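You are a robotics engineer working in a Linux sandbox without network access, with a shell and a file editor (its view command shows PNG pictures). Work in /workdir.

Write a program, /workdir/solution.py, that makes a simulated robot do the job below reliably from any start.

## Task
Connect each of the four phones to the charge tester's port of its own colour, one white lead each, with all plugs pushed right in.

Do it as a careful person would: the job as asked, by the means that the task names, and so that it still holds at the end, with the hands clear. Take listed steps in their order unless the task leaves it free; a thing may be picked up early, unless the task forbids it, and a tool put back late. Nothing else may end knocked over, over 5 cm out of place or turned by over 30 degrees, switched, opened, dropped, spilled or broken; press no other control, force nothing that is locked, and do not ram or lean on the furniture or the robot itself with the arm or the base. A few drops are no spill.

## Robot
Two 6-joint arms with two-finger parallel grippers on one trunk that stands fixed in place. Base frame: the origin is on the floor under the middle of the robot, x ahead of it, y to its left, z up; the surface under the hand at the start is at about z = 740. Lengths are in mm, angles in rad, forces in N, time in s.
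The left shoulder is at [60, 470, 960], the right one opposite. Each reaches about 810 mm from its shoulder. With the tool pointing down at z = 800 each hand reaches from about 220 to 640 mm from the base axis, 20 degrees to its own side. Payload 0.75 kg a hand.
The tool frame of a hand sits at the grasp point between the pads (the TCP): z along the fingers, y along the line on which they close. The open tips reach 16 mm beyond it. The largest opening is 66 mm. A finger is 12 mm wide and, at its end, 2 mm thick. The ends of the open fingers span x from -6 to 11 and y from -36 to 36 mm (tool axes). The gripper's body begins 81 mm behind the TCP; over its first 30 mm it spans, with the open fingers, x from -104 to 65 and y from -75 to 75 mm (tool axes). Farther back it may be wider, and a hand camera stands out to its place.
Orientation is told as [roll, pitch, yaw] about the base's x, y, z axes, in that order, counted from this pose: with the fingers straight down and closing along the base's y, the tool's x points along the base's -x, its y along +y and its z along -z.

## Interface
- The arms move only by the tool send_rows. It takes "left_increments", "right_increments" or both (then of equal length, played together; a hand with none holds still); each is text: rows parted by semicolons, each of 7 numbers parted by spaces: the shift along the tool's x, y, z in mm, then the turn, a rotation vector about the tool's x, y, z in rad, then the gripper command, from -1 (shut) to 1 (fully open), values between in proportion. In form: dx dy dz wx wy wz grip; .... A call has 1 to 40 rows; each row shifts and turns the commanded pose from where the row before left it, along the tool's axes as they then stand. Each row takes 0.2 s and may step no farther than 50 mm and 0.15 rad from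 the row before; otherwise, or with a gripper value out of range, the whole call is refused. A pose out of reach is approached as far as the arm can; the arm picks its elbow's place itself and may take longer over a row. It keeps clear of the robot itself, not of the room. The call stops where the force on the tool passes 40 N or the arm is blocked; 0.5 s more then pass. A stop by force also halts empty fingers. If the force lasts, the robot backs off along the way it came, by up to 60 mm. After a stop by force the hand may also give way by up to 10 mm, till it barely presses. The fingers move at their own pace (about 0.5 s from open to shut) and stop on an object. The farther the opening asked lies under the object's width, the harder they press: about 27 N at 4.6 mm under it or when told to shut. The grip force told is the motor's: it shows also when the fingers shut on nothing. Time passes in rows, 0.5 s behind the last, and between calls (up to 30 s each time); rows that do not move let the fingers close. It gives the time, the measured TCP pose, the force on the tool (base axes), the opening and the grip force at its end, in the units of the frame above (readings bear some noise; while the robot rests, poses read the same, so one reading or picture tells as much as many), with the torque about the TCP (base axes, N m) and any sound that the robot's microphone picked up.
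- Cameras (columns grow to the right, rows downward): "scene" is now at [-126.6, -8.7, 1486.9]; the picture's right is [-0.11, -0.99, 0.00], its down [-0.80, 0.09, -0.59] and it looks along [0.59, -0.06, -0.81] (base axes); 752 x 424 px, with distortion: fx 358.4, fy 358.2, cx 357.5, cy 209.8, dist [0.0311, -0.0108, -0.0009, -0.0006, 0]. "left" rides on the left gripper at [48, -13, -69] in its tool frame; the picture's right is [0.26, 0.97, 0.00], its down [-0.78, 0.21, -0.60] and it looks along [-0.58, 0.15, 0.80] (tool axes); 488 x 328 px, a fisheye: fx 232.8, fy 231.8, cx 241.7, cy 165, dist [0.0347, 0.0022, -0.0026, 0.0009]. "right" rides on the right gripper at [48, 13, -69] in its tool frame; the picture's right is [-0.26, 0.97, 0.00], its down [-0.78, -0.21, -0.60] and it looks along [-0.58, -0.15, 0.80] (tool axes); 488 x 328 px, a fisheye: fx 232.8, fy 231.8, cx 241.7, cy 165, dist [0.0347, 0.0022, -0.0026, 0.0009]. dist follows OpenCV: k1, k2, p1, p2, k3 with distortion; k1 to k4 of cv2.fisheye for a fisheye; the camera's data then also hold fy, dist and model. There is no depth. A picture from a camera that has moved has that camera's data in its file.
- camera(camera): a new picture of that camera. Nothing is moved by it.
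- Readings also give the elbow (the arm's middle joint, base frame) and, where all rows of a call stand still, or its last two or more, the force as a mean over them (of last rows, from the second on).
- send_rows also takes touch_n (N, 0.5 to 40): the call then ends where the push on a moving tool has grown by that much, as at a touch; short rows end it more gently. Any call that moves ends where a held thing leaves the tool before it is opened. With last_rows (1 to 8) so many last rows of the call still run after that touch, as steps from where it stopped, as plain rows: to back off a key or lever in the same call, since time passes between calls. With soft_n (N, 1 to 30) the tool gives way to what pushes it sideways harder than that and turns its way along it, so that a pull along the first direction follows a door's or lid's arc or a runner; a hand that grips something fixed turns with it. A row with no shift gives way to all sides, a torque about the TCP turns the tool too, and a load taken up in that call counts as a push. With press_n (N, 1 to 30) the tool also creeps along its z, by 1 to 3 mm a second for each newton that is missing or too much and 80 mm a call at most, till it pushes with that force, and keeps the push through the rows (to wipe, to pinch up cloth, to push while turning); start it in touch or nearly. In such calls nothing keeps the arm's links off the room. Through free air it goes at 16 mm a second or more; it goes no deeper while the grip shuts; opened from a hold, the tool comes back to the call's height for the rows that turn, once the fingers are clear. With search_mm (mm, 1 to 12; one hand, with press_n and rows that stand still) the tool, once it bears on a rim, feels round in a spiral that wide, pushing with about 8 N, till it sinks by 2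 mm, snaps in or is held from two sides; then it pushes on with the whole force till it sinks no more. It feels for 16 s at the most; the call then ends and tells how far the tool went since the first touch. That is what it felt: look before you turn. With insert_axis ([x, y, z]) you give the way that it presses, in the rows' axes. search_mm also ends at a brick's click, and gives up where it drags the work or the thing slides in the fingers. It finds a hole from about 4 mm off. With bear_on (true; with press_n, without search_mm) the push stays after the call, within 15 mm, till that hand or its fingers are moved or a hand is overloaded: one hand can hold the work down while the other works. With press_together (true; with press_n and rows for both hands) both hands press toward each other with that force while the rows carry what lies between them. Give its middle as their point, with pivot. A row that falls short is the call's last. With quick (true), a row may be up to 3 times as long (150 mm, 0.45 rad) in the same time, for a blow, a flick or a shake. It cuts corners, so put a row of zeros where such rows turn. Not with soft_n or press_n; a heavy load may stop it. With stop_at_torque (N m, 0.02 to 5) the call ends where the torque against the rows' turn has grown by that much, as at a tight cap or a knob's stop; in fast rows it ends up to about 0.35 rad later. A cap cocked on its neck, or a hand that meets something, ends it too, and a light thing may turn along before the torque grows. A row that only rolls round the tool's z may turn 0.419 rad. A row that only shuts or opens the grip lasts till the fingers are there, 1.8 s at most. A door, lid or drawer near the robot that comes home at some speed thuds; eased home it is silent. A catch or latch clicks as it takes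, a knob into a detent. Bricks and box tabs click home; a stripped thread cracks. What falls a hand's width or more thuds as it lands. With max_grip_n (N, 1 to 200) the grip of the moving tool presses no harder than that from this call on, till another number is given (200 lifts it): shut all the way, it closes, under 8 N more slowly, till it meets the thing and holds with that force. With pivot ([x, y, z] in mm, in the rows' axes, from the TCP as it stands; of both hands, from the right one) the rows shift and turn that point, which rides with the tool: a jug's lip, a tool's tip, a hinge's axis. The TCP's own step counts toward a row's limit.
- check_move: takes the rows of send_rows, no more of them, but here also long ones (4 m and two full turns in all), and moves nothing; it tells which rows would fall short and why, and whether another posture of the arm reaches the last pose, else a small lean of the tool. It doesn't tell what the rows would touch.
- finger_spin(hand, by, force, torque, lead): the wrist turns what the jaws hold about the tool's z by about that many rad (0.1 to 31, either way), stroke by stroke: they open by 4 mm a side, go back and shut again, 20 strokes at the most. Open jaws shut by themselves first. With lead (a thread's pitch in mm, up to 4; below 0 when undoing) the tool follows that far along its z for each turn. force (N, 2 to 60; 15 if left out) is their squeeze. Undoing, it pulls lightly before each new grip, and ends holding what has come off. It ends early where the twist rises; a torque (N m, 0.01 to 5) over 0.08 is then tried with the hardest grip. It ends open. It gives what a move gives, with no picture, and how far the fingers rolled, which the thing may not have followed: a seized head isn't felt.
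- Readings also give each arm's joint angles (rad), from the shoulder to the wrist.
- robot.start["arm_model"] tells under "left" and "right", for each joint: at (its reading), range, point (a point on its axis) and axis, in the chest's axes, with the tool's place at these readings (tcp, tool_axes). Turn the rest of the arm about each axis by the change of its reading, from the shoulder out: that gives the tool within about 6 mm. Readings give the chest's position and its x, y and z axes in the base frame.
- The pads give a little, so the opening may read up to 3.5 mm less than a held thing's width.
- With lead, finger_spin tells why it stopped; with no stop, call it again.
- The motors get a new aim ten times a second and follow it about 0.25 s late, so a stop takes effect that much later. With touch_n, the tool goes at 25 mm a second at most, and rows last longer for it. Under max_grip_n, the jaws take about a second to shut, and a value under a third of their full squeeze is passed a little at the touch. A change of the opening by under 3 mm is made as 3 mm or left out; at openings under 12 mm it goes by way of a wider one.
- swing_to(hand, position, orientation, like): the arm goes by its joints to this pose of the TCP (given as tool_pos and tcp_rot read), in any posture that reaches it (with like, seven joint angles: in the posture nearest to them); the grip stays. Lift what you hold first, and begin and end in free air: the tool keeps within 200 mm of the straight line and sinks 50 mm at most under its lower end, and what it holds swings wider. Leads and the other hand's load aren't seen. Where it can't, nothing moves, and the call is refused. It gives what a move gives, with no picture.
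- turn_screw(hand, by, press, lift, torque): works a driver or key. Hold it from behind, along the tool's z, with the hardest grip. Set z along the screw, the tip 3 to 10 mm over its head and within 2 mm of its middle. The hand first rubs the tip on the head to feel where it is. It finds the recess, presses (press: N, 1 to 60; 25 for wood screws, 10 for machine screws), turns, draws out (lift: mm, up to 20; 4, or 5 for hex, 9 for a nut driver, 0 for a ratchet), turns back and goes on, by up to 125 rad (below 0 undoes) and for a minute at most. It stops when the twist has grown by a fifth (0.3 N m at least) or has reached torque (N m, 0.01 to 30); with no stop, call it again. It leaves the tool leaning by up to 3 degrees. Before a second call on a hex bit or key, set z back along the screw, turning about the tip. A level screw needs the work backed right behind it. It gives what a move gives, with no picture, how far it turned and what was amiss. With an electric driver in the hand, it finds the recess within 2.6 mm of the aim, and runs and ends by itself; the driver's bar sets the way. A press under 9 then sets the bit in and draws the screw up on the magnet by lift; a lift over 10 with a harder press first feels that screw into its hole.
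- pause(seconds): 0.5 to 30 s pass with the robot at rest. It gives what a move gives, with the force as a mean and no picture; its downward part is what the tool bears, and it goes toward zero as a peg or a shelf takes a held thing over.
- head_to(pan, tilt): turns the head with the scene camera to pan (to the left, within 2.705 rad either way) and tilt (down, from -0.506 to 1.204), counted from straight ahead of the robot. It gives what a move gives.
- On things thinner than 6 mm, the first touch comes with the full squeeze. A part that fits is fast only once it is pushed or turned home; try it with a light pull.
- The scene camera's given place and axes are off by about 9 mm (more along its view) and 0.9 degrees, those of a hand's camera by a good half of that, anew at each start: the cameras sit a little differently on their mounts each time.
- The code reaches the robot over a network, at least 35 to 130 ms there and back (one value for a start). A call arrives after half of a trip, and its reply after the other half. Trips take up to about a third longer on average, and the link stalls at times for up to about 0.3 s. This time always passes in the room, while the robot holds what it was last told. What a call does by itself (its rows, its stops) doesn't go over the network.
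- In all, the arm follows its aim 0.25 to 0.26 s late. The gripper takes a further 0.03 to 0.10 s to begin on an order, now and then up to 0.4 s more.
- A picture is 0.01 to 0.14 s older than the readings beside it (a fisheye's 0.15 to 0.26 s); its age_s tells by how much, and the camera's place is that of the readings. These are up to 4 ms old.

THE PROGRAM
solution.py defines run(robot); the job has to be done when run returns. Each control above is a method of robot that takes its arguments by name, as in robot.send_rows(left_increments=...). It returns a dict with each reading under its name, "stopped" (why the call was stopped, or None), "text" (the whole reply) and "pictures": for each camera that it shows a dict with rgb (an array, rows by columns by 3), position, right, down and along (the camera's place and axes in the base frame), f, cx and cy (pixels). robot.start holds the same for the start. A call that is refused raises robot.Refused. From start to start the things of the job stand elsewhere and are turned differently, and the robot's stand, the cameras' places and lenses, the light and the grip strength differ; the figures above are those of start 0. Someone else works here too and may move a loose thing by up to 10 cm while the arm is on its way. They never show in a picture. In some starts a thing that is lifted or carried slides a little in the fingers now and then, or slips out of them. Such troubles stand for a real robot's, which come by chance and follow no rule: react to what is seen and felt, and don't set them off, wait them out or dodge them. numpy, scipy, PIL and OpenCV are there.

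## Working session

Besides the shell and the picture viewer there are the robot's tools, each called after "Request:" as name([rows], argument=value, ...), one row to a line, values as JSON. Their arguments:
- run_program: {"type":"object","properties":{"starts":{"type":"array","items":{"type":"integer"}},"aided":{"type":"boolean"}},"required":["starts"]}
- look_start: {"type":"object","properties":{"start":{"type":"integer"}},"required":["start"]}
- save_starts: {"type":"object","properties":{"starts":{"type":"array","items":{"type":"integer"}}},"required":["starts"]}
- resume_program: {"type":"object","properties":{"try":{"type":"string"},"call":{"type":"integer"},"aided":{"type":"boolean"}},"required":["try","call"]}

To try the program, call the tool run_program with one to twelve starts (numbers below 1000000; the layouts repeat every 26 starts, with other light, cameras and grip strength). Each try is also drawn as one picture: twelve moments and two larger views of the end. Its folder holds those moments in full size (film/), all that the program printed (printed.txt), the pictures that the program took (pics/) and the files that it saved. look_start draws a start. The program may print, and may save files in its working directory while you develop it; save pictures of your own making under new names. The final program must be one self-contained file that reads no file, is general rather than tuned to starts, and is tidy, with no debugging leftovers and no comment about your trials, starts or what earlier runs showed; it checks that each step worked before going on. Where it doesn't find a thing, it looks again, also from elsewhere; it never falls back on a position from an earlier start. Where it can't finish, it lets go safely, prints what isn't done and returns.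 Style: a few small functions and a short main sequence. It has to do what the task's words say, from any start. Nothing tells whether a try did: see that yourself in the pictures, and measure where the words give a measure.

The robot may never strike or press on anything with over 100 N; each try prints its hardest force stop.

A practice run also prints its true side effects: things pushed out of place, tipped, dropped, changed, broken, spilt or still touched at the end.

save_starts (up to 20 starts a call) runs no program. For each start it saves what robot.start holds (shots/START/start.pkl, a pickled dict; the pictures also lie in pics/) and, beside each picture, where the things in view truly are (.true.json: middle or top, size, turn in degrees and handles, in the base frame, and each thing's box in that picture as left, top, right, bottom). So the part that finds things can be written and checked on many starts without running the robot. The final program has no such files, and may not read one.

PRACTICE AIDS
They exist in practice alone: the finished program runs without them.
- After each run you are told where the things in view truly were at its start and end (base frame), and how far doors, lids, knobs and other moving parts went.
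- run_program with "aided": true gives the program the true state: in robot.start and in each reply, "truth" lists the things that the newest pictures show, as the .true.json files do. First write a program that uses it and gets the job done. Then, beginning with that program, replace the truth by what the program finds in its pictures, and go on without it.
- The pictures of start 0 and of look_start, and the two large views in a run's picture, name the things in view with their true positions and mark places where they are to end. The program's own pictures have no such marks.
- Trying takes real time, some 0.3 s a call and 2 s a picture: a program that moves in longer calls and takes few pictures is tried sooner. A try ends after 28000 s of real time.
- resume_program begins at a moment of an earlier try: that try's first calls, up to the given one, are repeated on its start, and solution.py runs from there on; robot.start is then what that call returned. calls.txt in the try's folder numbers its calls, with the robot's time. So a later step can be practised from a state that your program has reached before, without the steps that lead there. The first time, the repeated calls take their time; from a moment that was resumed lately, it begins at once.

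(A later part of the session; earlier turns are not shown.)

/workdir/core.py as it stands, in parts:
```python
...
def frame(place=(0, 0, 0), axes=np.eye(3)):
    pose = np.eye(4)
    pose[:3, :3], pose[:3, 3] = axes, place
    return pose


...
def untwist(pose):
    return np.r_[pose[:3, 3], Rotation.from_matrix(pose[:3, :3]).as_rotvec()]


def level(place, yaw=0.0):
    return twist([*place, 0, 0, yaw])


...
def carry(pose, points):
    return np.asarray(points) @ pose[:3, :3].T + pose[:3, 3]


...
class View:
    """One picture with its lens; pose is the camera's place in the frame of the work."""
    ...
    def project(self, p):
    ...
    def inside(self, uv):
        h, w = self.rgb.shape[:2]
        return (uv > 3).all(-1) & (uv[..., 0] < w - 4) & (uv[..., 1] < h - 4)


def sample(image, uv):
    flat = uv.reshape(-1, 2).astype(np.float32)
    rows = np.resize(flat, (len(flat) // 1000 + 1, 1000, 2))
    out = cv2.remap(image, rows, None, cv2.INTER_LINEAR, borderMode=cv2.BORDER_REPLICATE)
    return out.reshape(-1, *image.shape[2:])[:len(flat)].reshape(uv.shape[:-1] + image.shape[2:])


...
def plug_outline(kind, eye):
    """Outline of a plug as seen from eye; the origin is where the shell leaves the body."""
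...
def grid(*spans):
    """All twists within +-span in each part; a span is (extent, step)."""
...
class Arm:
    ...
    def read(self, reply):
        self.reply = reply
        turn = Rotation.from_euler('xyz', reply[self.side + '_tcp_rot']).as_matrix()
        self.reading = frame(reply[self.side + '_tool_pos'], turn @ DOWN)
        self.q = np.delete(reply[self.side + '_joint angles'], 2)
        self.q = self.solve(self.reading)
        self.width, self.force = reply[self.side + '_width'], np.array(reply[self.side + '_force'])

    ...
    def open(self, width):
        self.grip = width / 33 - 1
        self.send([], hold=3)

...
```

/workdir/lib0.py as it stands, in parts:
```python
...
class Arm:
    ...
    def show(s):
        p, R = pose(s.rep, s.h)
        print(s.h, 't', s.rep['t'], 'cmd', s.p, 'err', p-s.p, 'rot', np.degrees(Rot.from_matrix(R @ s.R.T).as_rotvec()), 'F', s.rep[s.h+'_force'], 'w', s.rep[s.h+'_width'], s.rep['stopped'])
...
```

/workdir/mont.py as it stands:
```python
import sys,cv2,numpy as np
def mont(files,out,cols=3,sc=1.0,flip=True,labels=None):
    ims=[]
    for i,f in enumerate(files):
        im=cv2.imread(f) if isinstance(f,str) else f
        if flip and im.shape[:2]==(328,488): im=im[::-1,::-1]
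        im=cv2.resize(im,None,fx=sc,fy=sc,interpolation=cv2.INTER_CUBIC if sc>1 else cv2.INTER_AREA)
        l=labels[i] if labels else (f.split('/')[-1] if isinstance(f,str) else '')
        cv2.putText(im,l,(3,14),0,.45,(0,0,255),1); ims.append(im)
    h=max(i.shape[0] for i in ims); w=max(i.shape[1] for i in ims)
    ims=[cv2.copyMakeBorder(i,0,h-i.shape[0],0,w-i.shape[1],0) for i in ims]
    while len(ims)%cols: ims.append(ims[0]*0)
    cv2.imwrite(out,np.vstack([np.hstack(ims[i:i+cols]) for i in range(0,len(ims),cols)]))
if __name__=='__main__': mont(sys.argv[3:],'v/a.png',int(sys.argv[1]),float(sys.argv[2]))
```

View /workdir/v/a.png

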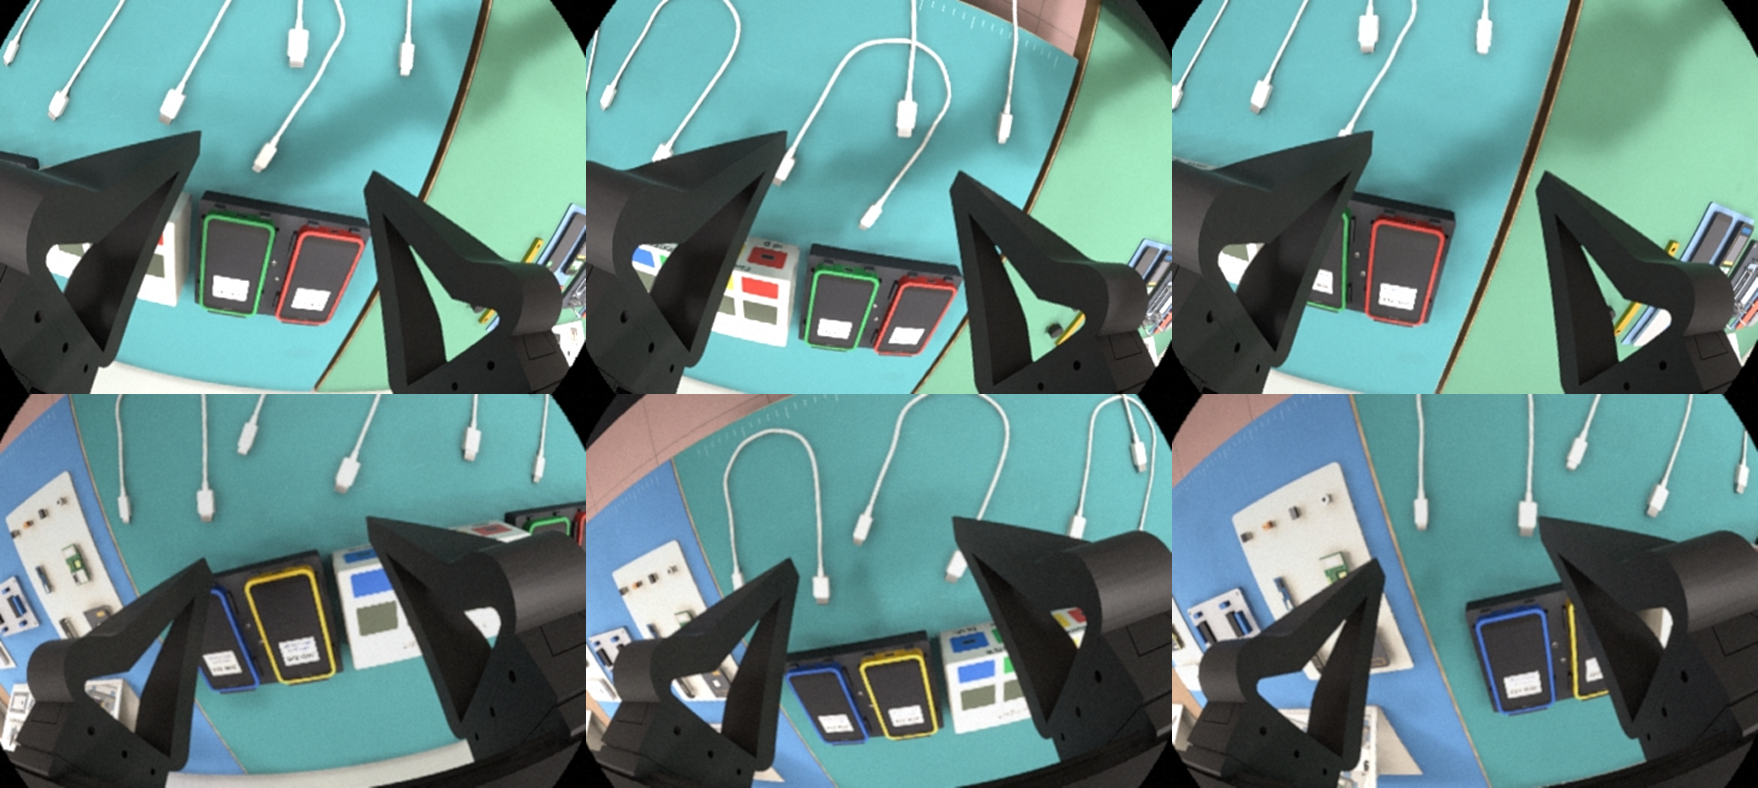

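```bash
cd /workdir; cat > t9.py <<'E'
exec(open('/workdir/core.py').read())
import pickle,sys,json,glob
from mont import mont
def load(S):
    out,sc,bench=pickle.load(open(f'runs/008_start{S}/survey.pkl','rb')); vs=[]
    for shot,pose,mask in out:
        v=View(shot); v.pose=pose; v.mask=mask; vs.append(v)
    return vs
def ortho(vs):
    g=np.stack(np.meshgrid(-np.arange(0,330.),420-np.arange(0,840.),[4.],indexing='ij'),-1)[:,:,0]
    best=np.full(g.shape[:2],1e9); im=np.zeros(g.shape,np.float32)
    for v in vs:
        p=carry(inv(v.pose),g); uv=v.project(p); d=norm(p,axis=-1)
        ok=v.inside(uv)&(sample(cv2.dilate(v.mask,np.ones((7,7))),uv)==0)&(p[...,2]>.55*d)&(d<best)
        im[ok]=sample(v.rgb,uv)[ok]; best[ok]=d[ok]
    return im
if __name__=='__main__':
    mont([ortho(load(S))[...,::-1].astype(np.uint8) for S in (2,8,14,20,22,25)],'v/a.png',2,1.0)
E
python t9.py; cat shots/2/pics/*scene.true.json | head -c 1500
```

```text
{"time_s": 0.0, "things": [{"name": "charging lead", "centre": [259.0, 77.0, 741.0], "corners": [[346.0, 43.0, 746.0], [329.0, 140.0, 744.0], [207.0, 105.0, 738.0], [229.0, 29.0, 739.0]], "top_z": 746.0, "box": [241, 207, 297, 262]}, {"name": "small plug", "centre": [347.0, 144.0, 744.0], "size": [12.0, 8.0, 40.0], "yaw": -79.0, "tilt": 90, "foot_top_z": [740.0, 748.0], "box": [235, 210, 243, 224]}, {"name": "large plug", "centre": [366.0, 46.0, 745.0], "size": [16.0, 9.0, 42.0], "yaw": -80.0, "tilt": 88, "foot_top_z": [740.0, 750.0], "box": [274, 194, 283, 208]}, {"name": "charging lead", "centre": [361.0, 27.0, 742.0], "corners": [[454.0, 46.0, 744.0], [335.0, 79.0, 742.0], [310.0, 5.0, 742.0], [420.0, -48.0, 744.0]], "top_z": 744.0, "box": [265, 174, 313, 225]}, {"name": "small plug", "centre": [472.0, 40.0, 744.0], "size": [12.0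, 8.0, 40.0], "yaw": -110.0, "tilt": 90, "foot_top_z": [740.0, 748.0], "box": [273, 162, 279, 174]}, {"name": "large plug", "centre": [439.0, -54.0, 744.0], "size": [16.0, 9.0, 42.0], "yaw": -110.0, "tilt": 90, "foot_top_z": [740.0, 749.0], "box": [310, 164, 317, 177]}, {"name": "charging lead", "centre": [341.0, -175.0, 742.0], "corners": [[435.0, -179.0, 744.0], [320.0, -118.0, 742.0], [283.0, -175.0, 742.0], [379.0, -261.0, 744.0]], "top_z": 744.0, "box": [346, 162, 396, 212]}, {"name": "small plug", "centre": [394.0, -272.0, 744.0], "size": [12.0, 8.0, 40.0], "yaw": -125.0, "tilt": 90, "foot_top_z": [740.0, 748.0], "box": [395, 161, 402, 173]},
```

View /workdir/v/a.png

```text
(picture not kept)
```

```bash
cd /workdir; cat > percep.py <<'E'
# ---------------------------------------------------------------- finding plugs

PLAN = np.stack(np.meshgrid(np.arange(-380.0, 0), np.arange(-420.0, 421), [4.0], indexing='ij'), -1)[:, :, 0]


def remoteness(view, points):
    """Distance of points from the camera; infinite for those that the picture doesn't show."""
    local = carry(inv(view.pose), points)
    uv, far = view.project(local), norm(local, axis=-1)
    free = sample(cv2.dilate(view.mask, np.ones((7, 7))), uv) == 0
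    return np.where(view.inside(uv) & free & (local[..., 2] > 0.55 * far), far, np.inf)


def whiteness(view, size=31):
    """From 0 on the mat to 1 on white things that are narrower than size pixels."""
    rgb = cv2.GaussianBlur(view.rgb, (0, 0), 0.5)
    ground = cv2.blur(cv2.morphologyEx(rgb, cv2.MORPH_OPEN, np.ones((size, size))), (5, 5))
    white = np.clip(1.35 * ground.max(-1), 150, 255)
    return np.clip((rgb.min(-1) - ground.min(-1)) / np.maximum(white - ground.min(-1), 60), 0, 1)


def white_plan(views):
    """Whiteness of the table from above, a pixel to the mm."""
    far = np.array([remoteness(view, PLAN) for view in views])
    white = np.array([sample(whiteness(view), view.project(carry(inv(view.pose), PLAN))) for view in views])
    return np.where(np.isfinite(far.min(0)), np.take_along_axis(white, far.argmin(0)[None], 0)[0], 0)


def on_plan(plan, xy):
    return sample(plan, (xy - PLAN[0, 0, :2])[..., ::-1])


def patch(xs, ys):
    return np.stack(np.meshgrid(xs, ys), -1).reshape(-1, 2)


STENCIL = [(patch(range(-22, -1, 3), (-4, 0, 4)), 1.0), (patch(range(-44, -25, 3), [0]), 0.6),
           (patch(range(-22, 8, 4), (-11, 11)), -0.7), (patch((-36, -32, -28), (-7, 7)), -0.4),
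           (patch((11, 14, 17), (-4, 0, 4)), -0.4), (patch((3, 5), (-2, 2)), 0.1)]


def plug_guesses(plan):
    """Level poses at which the plan shows something of a plug's shape."""
    thick = cv2.blur(cv2.erode(plan, cv2.getStructuringElement(cv2.MORPH_ELLIPSE, (7, 7))), (9, 9))
    peaks = (thick == cv2.dilate(thick, np.ones((11, 11)))) & (thick > 0.3) & (PLAN[..., 0] < -12)
    near = grid((6, 1.5), (6, 1.5), STILL, STILL, STILL, (3.1, 0.1)) @ frame(12 * X)
    guesses = []
    for spot in PLAN[peaks][np.argsort(-thick[peaks])[:30]]:
        poses = frame(spot) @ near
        score = sum(weight * on_plan(plan, points @ poses[:, :2, :2].transpose(0, 2, 1) + poses[:, None, :2, 3]).mean(1)
                    for points, weight in STENCIL)
        guesses.append((score.max(), poses[score.argmax()]))
    return [g for g in sorted(guesses, key=lambda g: -g[0]) if g[0] > 0.6]


def fit_plug(view, kind, pose, error, mask=None):
    """Pose of a plug that lies within error of pose, and the share of its outline that fits."""
    prior = seen = inv(view.pose) @ pose
    for reaches in ((5, 4), (3, 2, 2)):
        outline = plug_outline(kind, inv(seen)[:3, 3])
        seen, _, share, count = fit(view, outline, prior, np.diag(error) ** 2, seen, mask, reaches)
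    return view.pose @ seen, share
E
cat > t10.py <<'E'
from t9 import *
exec(open('/workdir/percep.py').read())
np.set_printoptions(precision=2,suppress=True,linewidth=150)
import time
def truth(S,bench):
    th=json.load(open(glob.glob(f'shots/{S}/pics/*scene.true.json')[0]))['things']
    o=np.array([478 if bench[0,3]<503 else 528,round((bench[1,3]-25)/50)*50+25,740]); r=[]
    for t in th:
        if 'plug' in t['name']:
            k=t['name'].split()[0]; r.append((k,level(np.array(t['centre'])-o,np.radians(t['yaw']+90))@frame((12 if k=='large' else 13)*X)))
    return r
ims=[]
for S in (2,8,14,20,22,25):
    vs=load(S); bench=pickle.load(open(f'runs/008_start{S}/survey.pkl','rb'))[2]; T=truth(S,bench)
    t0=time.time(); plan=white_plan(vs); t1=time.time(); G=plug_guesses(plan); print(S,len(T),t1-t0,time.time()-t1)
    ims.append(cv2.cvtColor((plan[::-1,::-1]*255).astype(np.uint8),8))
    for sc,p in G:
        v=min(vs,key=lambda v:remoteness(v,carry(p,[[10,0,0],[-30,0,0]])).max())
        k,t=min(T,key=lambda t:norm(t[1][:3,3]-p[:3,3]))
        r={kind:fit_plug(v,kind,p,[2,2,.7,.02,.03,.1]) for kind in PLUGS}
        kk=max(r,key=lambda k:r[k][1])
        print(round(float(sc),2),p[:2,3],k,'OK ' if kk==k else 'BAD',np.array([r[k][1] for k in r]),untwist(inv(t)@r[kk][0])*[1,1,1,57,57,57])
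mont(ims,'v/a.png',2,1.)
E
python t10.py
```

```text
2 8 0.5048699378967285 0.32009172439575195
0.74 [ -18.88 -376.14] small BAD [0.21 0.09] [ 95.37 -42.82  -0.23  -0.37   0.17 127.  ]
0.74 [ -18.88 -375.64] small BAD [0.21 0.13] [ 95.43 -42.63  -0.19  -0.44   0.2  126.7 ]
0.74 [ -18.88 -375.64] small BAD [0.21 0.13] [ 95.43 -42.63  -0.19  -0.44   0.2  126.7 ]
0.74 [ -18.88 -375.14] small BAD [0.19 0.13] [ 95.42 -42.38  -0.15  -0.48   0.2  126.27]
0.73 [ -18.88 -376.64] small BAD [0.19 0.  ] [ 95.44 -43.15  -0.25  -0.29   0.16 127.55]
0.71 [ -18.88 -377.64] small BAD [0.09 0.09] [ 96.65 -46.55   0.06  -0.15   0.05 124.89]
0.68 [ -12.06 -407.3 ] small BAD [0. 0.] [110.86 -72.99  -0.     0.    -0.    21.62]
0.68 [ -12.06 -407.3 ] small BAD [0. 0.] [110.86 -72.99  -0.     0.    -0.    21.62]
0.68 [ -12.06 -407.3 ] small BAD [0. 0.] [110.86 -72.99  -0.     0.    -0.    21.62]
0.68 [ -12.06 -407.3 ] small BAD [0. 0.] [110.86 -72.99  -0.     0.    -0.    21.62]
0.68 [ -13.56 -406.8 ] small OK  [0.17 0.21] [106.66 -74.04  -0.01  -0.    -0.    21.81]
0.68 [ -13.56 -406.8 ] small OK  [0.17 0.21] [106.66 -74.04  -0.01  -0.    -0.    21.81]
0.68 [ -13.56 -406.8 ] small OK  [0.17 0.21] [106.66 -74.04  -0.01  -0.    -0.    21.81]
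0.68 [ -13.56 -406.8 ] small OK  [0.17 0.21] [106.66 -74.04  -0.01  -0.    -0.    21.81]
0.68 [ -13.56 -406.8 ] small OK  [0.17 0.21] [106.66 -74.04  -0.01  -0.    -0.    21.81]
0.68 [ -12. -410.] small BAD [0. 0.] [111.66 -75.57   0.    -0.     0.    15.92]
0.68 [ -12.  -410.5] small BAD [0. 0.] [111.8  -76.05   0.     0.     0.    15.92]
0.68 [ -12.  -410.5] small BAD [0. 0.] [111.8  -76.05   0.     0.     0.    15.92]
0.68 [ -12.  -410.5] small BAD [0. 0.] [111.8  -76.05   0.     0.     0.    15.92]
0.68 [ -12.  -410.5] small BAD [0. 0.] [111.8  -76.05   0.     0.     0.    15.92]
0.68 [ -12. -411.] small BAD [0. 0.] [111.93 -76.53   0.     0.    -0.    15.92]
0.68 [ -13.56 -406.3 ] small OK  [0.17 0.19] [106.47 -73.6   -0.01  -0.     0.    21.64]
0.67 [ -18.88 -378.64] small BAD [0.06 0.06] [ 96.38 -46.91  -0.05   0.12  -0.05 125.16]
0.67 [ -12.06 -405.8 ] small BAD [0. 0.] [110.44 -71.55   0.     0.    -0.    21.62]
0.66 [ -12.06 -414.2 ] small BAD [0.13 0.  ] [109.7  -80.51  -0.07   0.02  -0.11   9.76]
0.66 [ -10.47 -411.75] small BAD [0. 0.] [113.61 -76.83   0.     0.    -0.   -12.58]
0.66 [ -12.06 -413.2 ] small BAD [0.13 0.  ] [109.48 -79.58  -0.07   0.02  -0.1    9.56]
0.66 [  -6.64 -413.61] small BAD [0.09 0.09] [116.52 -79.07   0.09   0.03   0.04 -28.69]
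0.65 [  -6.64 -412.61] small OK  [0.04 0.09] [117.33 -77.54   0.1    0.03   0.03 -29.48]
0.65 [  -6.64 -411.61] small BAD [0.06 0.06] [117.41 -75.83   0.03   0.     0.02 -29.61]
8 8 0.44882869720458984 0.3406052589416504
0.82 [ -19.88 -366.14] small OK  [0.04 0.06] [  9.61 -85.86   0.     0.     0.01  98.82]
0.82 [ -19.88 -366.14] small OK  [0.04 0.06] [  9.61 -85.86   0.     0.     0.01  98.82]
0.82 [ -19.88 -366.64] small OK  [0.04 0.21] [ 10.51 -90.02   0.49  -0.     0.01  99.68]
0.82 [ -19.88 -366.64] small OK  [0.04 0.21] [ 10.51 -90.02   0.49  -0.     0.01  99.68]
0.81 [ -19.88 -365.64] small OK  [0.04 0.06] [  9.37 -85.43   0.01   0.     0.01  98.55]
0.81 [ -19.88 -365.64] small OK  [0.04 0.06] [  9.37 -85.43   0.01   0.     0.01  98.55]
0.78 [ -22.49 -368.09] small OK  [0.17 0.21] [  8.45 -89.78   0.33  -0.04   0.03 105.68]
0.77 [ -20.99 -373.09] small BAD [0.23 0.19] [  7.73 -92.24  -0.03  -0.09  -0.03 103.38]
0.77 [ -20.99 -373.09] small BAD [0.23 0.19] [  7.73 -92.24  -0.03  -0.09  -0.03 103.38]
0.77 [ -20.99 -373.59] small BAD [0.21 0.21] [  8.08 -92.27  -0.08  -0.11  -0.02 103.88]
0.77 [ -20.99 -373.59] small BAD [0.21 0.21] [  8.08 -92.27  -0.08  -0.11  -0.02 103.88]
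0.76 [ -20.99 -372.59] small BAD [0.23 0.21] [  7.8  -92.04   0.01  -0.08  -0.04 103.36]
0.76 [ -20.99 -374.09] small BAD [0.19 0.19] [  8.1  -92.47  -0.12  -0.12  -0.01 104.  ]
0.73 [ -12.54 -401.95] small BAD [0. 0.] [  11.63 -122.31    0.     -0.     -0.      8.15]
0.73 [ -12.54 -401.95] small BAD [0. 0.] [  11.63 -122.31    0.     -0.     -0.      8.15]
0.73 [ -12.54 -401.95] small BAD [0. 0.] [  11.63 -122.31    0.     -0.     -0.      8.15]
0.72 [ -11.04 -402.45] small BAD [0. 0.] [  13.04 -123.04   -0.     -0.      0.      8.15]
0.72 [ -11.04 -402.45] small BAD [0. 0.] [  13.04 -123.04   -0.     -0.      0.      8.15]
0.72 [ -11.04 -402.45] small BAD [0. 0.] [  13.04 -123.04   -0.     -0.      0.      8.15]
0.72 [ -11.04 -402.45] small BAD [0. 0.] [  13.04 -123.04   -0.     -0.      0.      8.15]
0.72 [ -12.54 -401.45] small BAD [0. 0.] [  11.71 -121.82    0.     -0.     -0.      8.15]
0.72 [ -12.54 -401.45] small BAD [0. 0.] [  11.71 -121.82    0.     -0.     -0.      8.15]
0.72 [ -12.54 -401.45] small BAD [0. 0.] [  11.71 -121.82    0.     -0.     -0.      8.15]
0.72 [ -12.54 -401.45] small BAD [0. 0.] [  11.71 -121.82    0.     -0.     -0.      8.15]
0.71 [  -6.64 -408.39] small BAD [0. 0.] [  16.45 -129.59   -0.     -0.      0.     36.65]
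0.71 [  -6.64 -408.39] small BAD [0. 0.] [  16.45 -129.59   -0.     -0.      0.     36.65]
0.71 [  -6.64 -407.89] small BAD [0. 0.] [  16.53 -129.1    -0.     -0.      0.     36.65]
0.71 [  -6.64 -407.89] small BAD [0. 0.] [  16.53 -129.1    -0.     -0.      0.     36.65]
0.7 [  -6.64 -408.89] small BAD [0. 0.] [  16.37 -130.09   -0.     -0.      0.     36.65]
0.7 [  -6.64 -408.89] small BAD [0. 0.] [  16.37 -130.09   -0.     -0.      0.     36.65]
14 8 0.4306466579437256 0.3553447723388672
0.75 [ -27.85 -369.37] small OK  [0.11 0.13] [ 87.49 -22.85   0.    -0.15   0.   174.95]
0.75 [ -18.47 -370.25] small BAD [0.13 0.13] [ 96.8  -19.87   0.03  -0.01   0.04  50.63]
0.75 [ -18.47 -369.75] small BAD [0.17 0.13] [ 96.39 -19.85   0.06  -0.01   0.04  51.04]
0.74 [ -27.85 -369.87] small OK  [0.09 0.13] [ 88.85 -22.73   0.06   0.16  -0.02 176.05]
0.74 [ -27.85 -369.87] small OK  [0.09 0.13] [ 88.85 -22.73   0.06   0.16  -0.02 176.05]
0.74 [ -23.56 -374.81] small BAD [0.17 0.13] [ 93.87 -23.62  -0.21  -0.12   0.17  85.19]
0.74 [ -23.56 -374.81] small BAD [0.17 0.13] [ 93.87 -23.62  -0.21  -0.12   0.17  85.19]
0.74 [ -23.56 -374.81] small BAD [0.17 0.13] [ 93.87 -23.62  -0.21  -0.12   0.17  85.19]
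0.73 [ -23.56 -374.31] small BAD [0.17 0.15] [ 93.85 -23.48  -0.16  -0.14   0.19  85.25]
0.73 [ -23.56 -374.31] small BAD [0.17 0.15] [ 93.85 -23.48  -0.16  -0.14   0.19  85.25]
0.73 [ -23.56 -374.31] small BAD [0.17 0.15] [ 93.85 -23.48  -0.16  -0.14   0.19  85.25]
0.73 [ -23.56 -375.31] small BAD [0.15 0.09] [ 93.56 -24.43  -0.21  -0.06   0.07  84.53]
0.73 [ -23.56 -375.31] small BAD [0.15 0.09] [ 93.56 -24.43  -0.21  -0.06   0.07  84.53]
0.73 [ -23.56 -375.31] small BAD [0.15 0.09] [ 93.56 -24.43  -0.21  -0.06   0.07  84.53]
0.73 [ -23.56 -375.31] small BAD [0.15 0.09] [ 93.56 -24.43  -0.21  -0.06   0.07  84.53]
0.72 [ -21.99 -376.09] small BAD [0.13 0.11] [ 95.13 -24.42  -0.24  -0.04   0.   136.26]
0.71 [ -11.56 -406.8 ] small BAD [0. 0.] [116.94 -50.83   0.    -0.     0.    27.59]
0.71 [ -11.56 -406.8 ] small BAD [0. 0.] [116.94 -50.83   0.    -0.     0.    27.59]
0.71 [ -11.56 -406.8 ] small BAD [0. 0.] [116.94 -50.83   0.    -0.     0.    27.59]
0.71 [ -11.56 -407.3 ] small BAD [0. 0.] [117.13 -51.29   0.    -0.    -0.    27.59]
0.71 [ -11.56 -407.3 ] small BAD [0. 0.] [117.13 -51.29   0.    -0.    -0.    27.59]
0.71 [ -11.56 -407.3 ] small BAD [0. 0.] [117.13 -51.29   0.    -0.    -0.    27.59]
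0.71 [ -11.56 -407.8 ] small BAD [0. 0.] [117.32 -51.75   0.    -0.    -0.    27.59]
0.71 [ -11.56 -407.8 ] small BAD [0. 0.] [117.32 -51.75   0.    -0.    -0.    27.59]
0.71 [ -11.56 -407.8 ] small BAD [0. 0.] [117.32 -51.75   0.    -0.    -0.    27.59]
0.69 [ -11.56 -405.8 ] small BAD [0. 0.] [116.57 -49.9    0.    -0.     0.    27.59]
0.69 [ -21.99 -377.09] small BAD [0. 0.] [ 95.96 -27.01  -0.03  -0.03   0.02 136.  ]
0.68 [ -11.56 -414.2 ] small BAD [0. 0.] [119.71 -57.68   0.    -0.     0.    16.19]
0.67 [  -7.64 -415.89] small BAD [0.09 0.06] [123.98 -58.42   0.08  -0.02  -0.01  67.19]
0.66 [ -11.54 -404.55] small BAD [0. 0.] [116.12 -48.73   0.    -0.    -0.     4.79]
20 8 0.5132834911346436 0.4590022563934326
1.03 [ -19.88 -376.64] small BAD [0.06 0.  ] [ 140.19 -156.36    0.01   -0.04    0.    116.91]
1.03 [ -19.88 -376.64] small BAD [0.06 0.  ] [ 140.19 -156.36    0.01   -0.04    0.    116.91]
1.03 [ -19.88 -376.64] small BAD [0.06 0.  ] [ 140.19 -156.36    0.01   -0.04    0.    116.91]
1.03 [ -19.88 -376.64] small BAD [0.06 0.  ] [ 140.19 -156.36    0.01   -0.04    0.    116.91]
1.03 [ -19.88 -376.64] small BAD [0.06 0.  ] [ 140.19 -156.36    0.01   -0.04    0.    116.91]
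1.02 [ -19.88 -376.14] small BAD [0.15 0.  ] [ 139.09 -153.11   -0.34   -0.05    0.06  116.84]
1.02 [ -19.88 -376.14] small BAD [0.15 0.  ] [ 139.09 -153.11   -0.34   -0.05    0.06  116.84]
1.02 [ -19.88 -376.14] small BAD [0.15 0.  ] [ 139.09 -153.11   -0.34   -0.05    0.06  116.84]
1.02 [ -19.88 -376.14] small BAD [0.15 0.  ] [ 139.09 -153.11   -0.34   -0.05    0.06  116.84]
1.02 [ -19.88 -377.14] small BAD [0.06 0.  ] [ 140.3  -156.96    0.03   -0.08    0.02  116.88]
1.02 [ -19.88 -377.14] small BAD [0.06 0.  ] [ 140.3  -156.96    0.03   -0.08    0.02  116.88]
1.02 [ -19.88 -377.14] small BAD [0.06 0.  ] [ 140.3  -156.96    0.03   -0.08    0.02  116.88]
1.02 [ -19.88 -377.14] small BAD [0.06 0.  ] [ 140.3  -156.96    0.03   -0.08    0.02  116.88]
1.02 [ -19.88 -374.64] small OK  [0.19 0.26] [ 138.56 -151.32   -0.39   -0.16    0.04  113.77]
1.02 [ -22.49 -374.09] small OK  [0.21 0.28] [ 134.89 -151.68   -0.36   -0.27    0.1   118.92]
1.02 [ -22.49 -374.59] small BAD [0.21 0.21] [ 136.2  -152.4    -0.28   -0.17    0.04  119.77]
1.01 [ -19.88 -377.64] small BAD [0.06 0.  ] [ 140.29 -157.37    0.02   -0.05    0.    116.88]
0.79 [ -10.74 -402.62] small BAD [0. 0.] [ 151.13 -181.45    0.      0.     -0.     17.37]
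0.78 [ -10.74 -402.12] small BAD [0. 0.] [ 151.07 -180.96    0.      0.     -0.     17.37]
0.78 [ -10.74 -401.62] small BAD [0. 0.] [ 151.02 -180.46    0.      0.     -0.     17.37]
0.77 [ -14.74 -402.12] small BAD [0. 0.] [ 147.1  -181.37    0.      0.     -0.     17.37]
0.76 [ -10.56 -406.3 ] small BAD [0. 0.] [ 151.69 -185.1     0.      0.      0.     11.67]
0.76 [ -10.56 -405.8 ] small BAD [0. 0.] [ 151.64 -184.6     0.      0.      0.     11.67]
0.76 [ -12. -408.] small BAD [0. 0.] [ 150.44 -186.94    0.      0.     -0.      5.97]
0.75 [ -12.06 -412.7 ] small BAD [0. 0.] [ 150.87 -191.62    0.      0.      0.      0.27]
0.75 [ -12.06 -412.2 ] small BAD [0. 0.] [ 150.82 -191.12    0.      0.      0.      0.27]
0.75 [ -12.06 -413.2 ] small BAD [0. 0.] [ 150.92 -192.12   -0.      0.      0.      0.27]
0.75 [ -12.06 -413.2 ] small BAD [0. 0.] [ 150.92 -192.12   -0.      0.      0.      0.27]
0.74 [  -8.52 -408.4 ] small BAD [0. 0.] [ 153.94 -186.98    0.      0.     -0.     62.97]
0.74 [  -8.52 -407.4 ] small BAD [0. 0.] [ 153.84 -185.98    0.      0.     -0.     62.97]
22 8 0.4485766887664795 0.3439657688140869
0.76 [ -24.56 -374.81] small BAD [0.09 0.09] [78.96 -3.07 -0.17 -0.05  0.03 91.21]
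0.76 [ -24.56 -374.81] small BAD [0.09 0.09] [78.96 -3.07 -0.17 -0.05  0.03 91.21]
0.76 [ -24.56 -374.81] small BAD [0.09 0.09] [78.96 -3.07 -0.17 -0.05  0.03 91.21]
0.76 [ -24.56 -375.31] small BAD [0.06 0.  ] [79.24 -3.27 -0.19 -0.03  0.   90.88]
0.76 [ -24.56 -375.31] small BAD [0.06 0.  ] [79.24 -3.27 -0.19 -0.03  0.   90.88]
0.76 [ -24.56 -375.31] small BAD [0.06 0.  ] [79.24 -3.27 -0.19 -0.03  0.   90.88]
0.76 [ -24.56 -374.31] small BAD [0.11 0.09] [78.61 -2.6  -0.18 -0.06  0.07 91.71]
0.76 [ -24.56 -374.31] small BAD [0.11 0.09] [78.61 -2.6  -0.18 -0.06  0.07 91.71]
0.76 [ -24.56 -374.31] small BAD [0.11 0.09] [78.61 -2.6  -0.18 -0.06  0.07 91.71]
0.72 [ -12. -409.] small OK  [0.17 0.19] [103.89 -30.12  -0.07   0.02  -0.09  29.19]
0.72 [ -12.  -409.5] small OK  [0.17 0.21] [104.16 -30.54  -0.07   0.02  -0.09  29.4 ]
0.72 [ -12.5 -409. ] small OK  [0.17 0.19] [103.83 -30.1   -0.07   0.02  -0.08  29.44]
0.72 [ -12.5 -409. ] small OK  [0.17 0.19] [103.83 -30.1   -0.07   0.02  -0.08  29.44]
0.72 [ -12.5 -409. ] small OK  [0.17 0.19] [103.83 -30.1   -0.07   0.02  -0.08  29.44]
0.72 [ -12.5 -409. ] small OK  [0.17 0.19] [103.83 -30.1   -0.07   0.02  -0.08  29.44]
0.72 [ -12.5 -409. ] small OK  [0.17 0.19] [103.83 -30.1   -0.07   0.02  -0.08  29.44]
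0.72 [ -12.5 -409.5] small OK  [0.17 0.21] [104.11 -30.54  -0.06   0.01  -0.08  29.64]
0.72 [ -12.5 -409.5] small OK  [0.17 0.21] [104.11 -30.54  -0.06   0.01  -0.08  29.64]
0.72 [ -12.5 -409.5] small OK  [0.17 0.21] [104.11 -30.54  -0.06   0.01  -0.08  29.64]
0.72 [ -12.5 -409.5] small OK  [0.17 0.21] [104.11 -30.54  -0.06   0.01  -0.08  29.64]
0.72 [ -11. -410.] small BAD [0. 0.] [108.19 -28.87   0.     0.    -0.    28.85]
0.72 [ -11. -410.] small BAD [0. 0.] [108.19 -28.87   0.     0.    -0.    28.85]
0.72 [ -11. -410.] small BAD [0. 0.] [108.19 -28.87   0.     0.    -0.    28.85]
0.72 [ -11. -410.] small BAD [0. 0.] [108.19 -28.87   0.     0.    -0.    28.85]
0.72 [ -11. -410.] small BAD [0. 0.] [108.19 -28.87   0.     0.    -0.    28.85]
0.71 [ -10.47 -410.25] small BAD [0. 0.] [108.78 -28.83   0.    -0.     0.     0.35]
0.71 [ -11. -411.] small BAD [0. 0.] [108.67 -29.74   0.     0.    -0.    28.85]
0.7 [ -12.56 -413.2 ] small OK  [0.13 0.17] [106.02 -33.35  -0.1    0.04  -0.18  22.99]
0.69 [ -11.06 -414.2 ] small BAD [0. 0.] [110.17 -32.57   0.    -0.     0.    23.15]
0.68 [  -7.82 -418.27] small BAD [0.06 0.06] [115.03 -34.51  -0.     0.01  -0.03  68.81]
25 8 0.46008920669555664 0.3627948760986328
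0.8 [ -30.85 -371.37] small BAD [0.34 0.15] [ 165.22 -142.83    0.06   -0.15   -0.02  166.01]
0.8 [ -29.35 -370.87] small BAD [0.32 0.11] [ 165.21 -142.69    0.03   -0.32   -0.    166.3 ]
0.8 [ -27.85 -371.87] small OK  [0.06 0.09] [ 168.22 -141.07   -0.      0.      0.    171.67]
0.8 [ -27.85 -371.87] small OK  [0.06 0.09] [ 168.22 -141.07   -0.      0.      0.    171.67]
0.78 [ -21.99 -368.09] small OK  [0.15 0.19] [ 174.78 -136.86    0.3    -0.04    0.01  132.01]
0.77 [ -21.99 -368.59] small OK  [0.15 0.21] [ 174.88 -137.04    0.26   -0.06    0.    131.86]
0.77 [ -20.99 -376.59] small BAD [0.13 0.06] [ 174.86 -141.27   -0.3    -0.1     0.06  132.14]
0.77 [ -20.99 -377.09] small BAD [0.02 0.  ] [ 175.65 -142.44   -0.18    0.07    0.01  132.63]
0.77 [ -20.99 -377.09] small BAD [0.02 0.  ] [ 175.65 -142.44   -0.18    0.07    0.01  132.63]
0.76 [ -20.99 -377.59] small BAD [0. 0.] [ 176.67 -143.86   -0.02    0.01    0.    132.02]
0.75 [  -8.74 -403.62] small BAD [0. 0.] [ 196.49 -164.95    0.      0.     -0.     29.31]
0.75 [  -8.74 -403.62] small BAD [0. 0.] [ 196.49 -164.95    0.      0.     -0.     29.31]
0.75 [  -8.74 -403.62] small BAD [0. 0.] [ 196.49 -164.95    0.      0.     -0.     29.31]
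0.75 [ -20.99 -378.09] small BAD [0. 0.] [ 176.94 -144.46    0.     -0.     -0.    131.91]
0.75 [  -8.74 -403.12] small BAD [0. 0.] [ 196.33 -164.48    0.      0.     -0.     29.31]
0.75 [  -8.74 -403.12] small BAD [0. 0.] [ 196.33 -164.48    0.      0.     -0.     29.31]
0.74 [  -8.74 -404.12] small BAD [0. 0.] [ 196.64 -165.43    0.      0.     -0.     29.31]
0.74 [  -8.74 -404.12] small BAD [0. 0.] [ 196.64 -165.43    0.      0.     -0.     29.31]
0.74 [ -10.54 -401.45] small BAD [0. 0.] [ 194.11 -163.45    0.      0.     -0.     35.01]
0.74 [ -10.24 -404.62] small BAD [0. 0.] [ 195.37 -166.37    0.      0.     -0.     29.31]
0.73 [  -8.56 -406.8 ] small BAD [0. 0.] [ 197.64 -167.93    0.      0.      0.     23.61]
0.73 [  -6.82 -403.23] small BAD [0. 0.] [ 198.19 -164.      0.      0.     -0.    -21.99]
0.73 [  -6.82 -403.73] small BAD [0. 0.] [ 198.35 -164.47    0.      0.     -0.    -21.99]
0.73 [ -10.54 -400.45] small BAD [0. 0.] [ 193.8  -162.5     0.      0.     -0.     35.01]
0.73 [ -11.56 -407.8 ] small BAD [0. 0.] [ 195.1  -169.81    0.      0.     -0.     23.61]
0.72 [  -7.64 -407.39] small BAD [0. 0.] [ 198.7  -168.21    0.      0.     -0.     63.51]
0.72 [  -7.64 -407.39] small BAD [0. 0.] [ 198.7  -168.21    0.      0.     -0.     63.51]
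0.72 [  -7.64 -409.89] small BAD [0. 0.] [ 199.47 -170.58    0.      0.     -0.     63.51]
0.72 [  -7.64 -409.89] small BAD [0. 0.] [ 199.47 -170.58    0.      0.     -0.     63.51]
0.72 [  -7.64 -410.89] small BAD [0. 0.] [ 199.78 -171.53    0.      0.     -0.     63.51]
```

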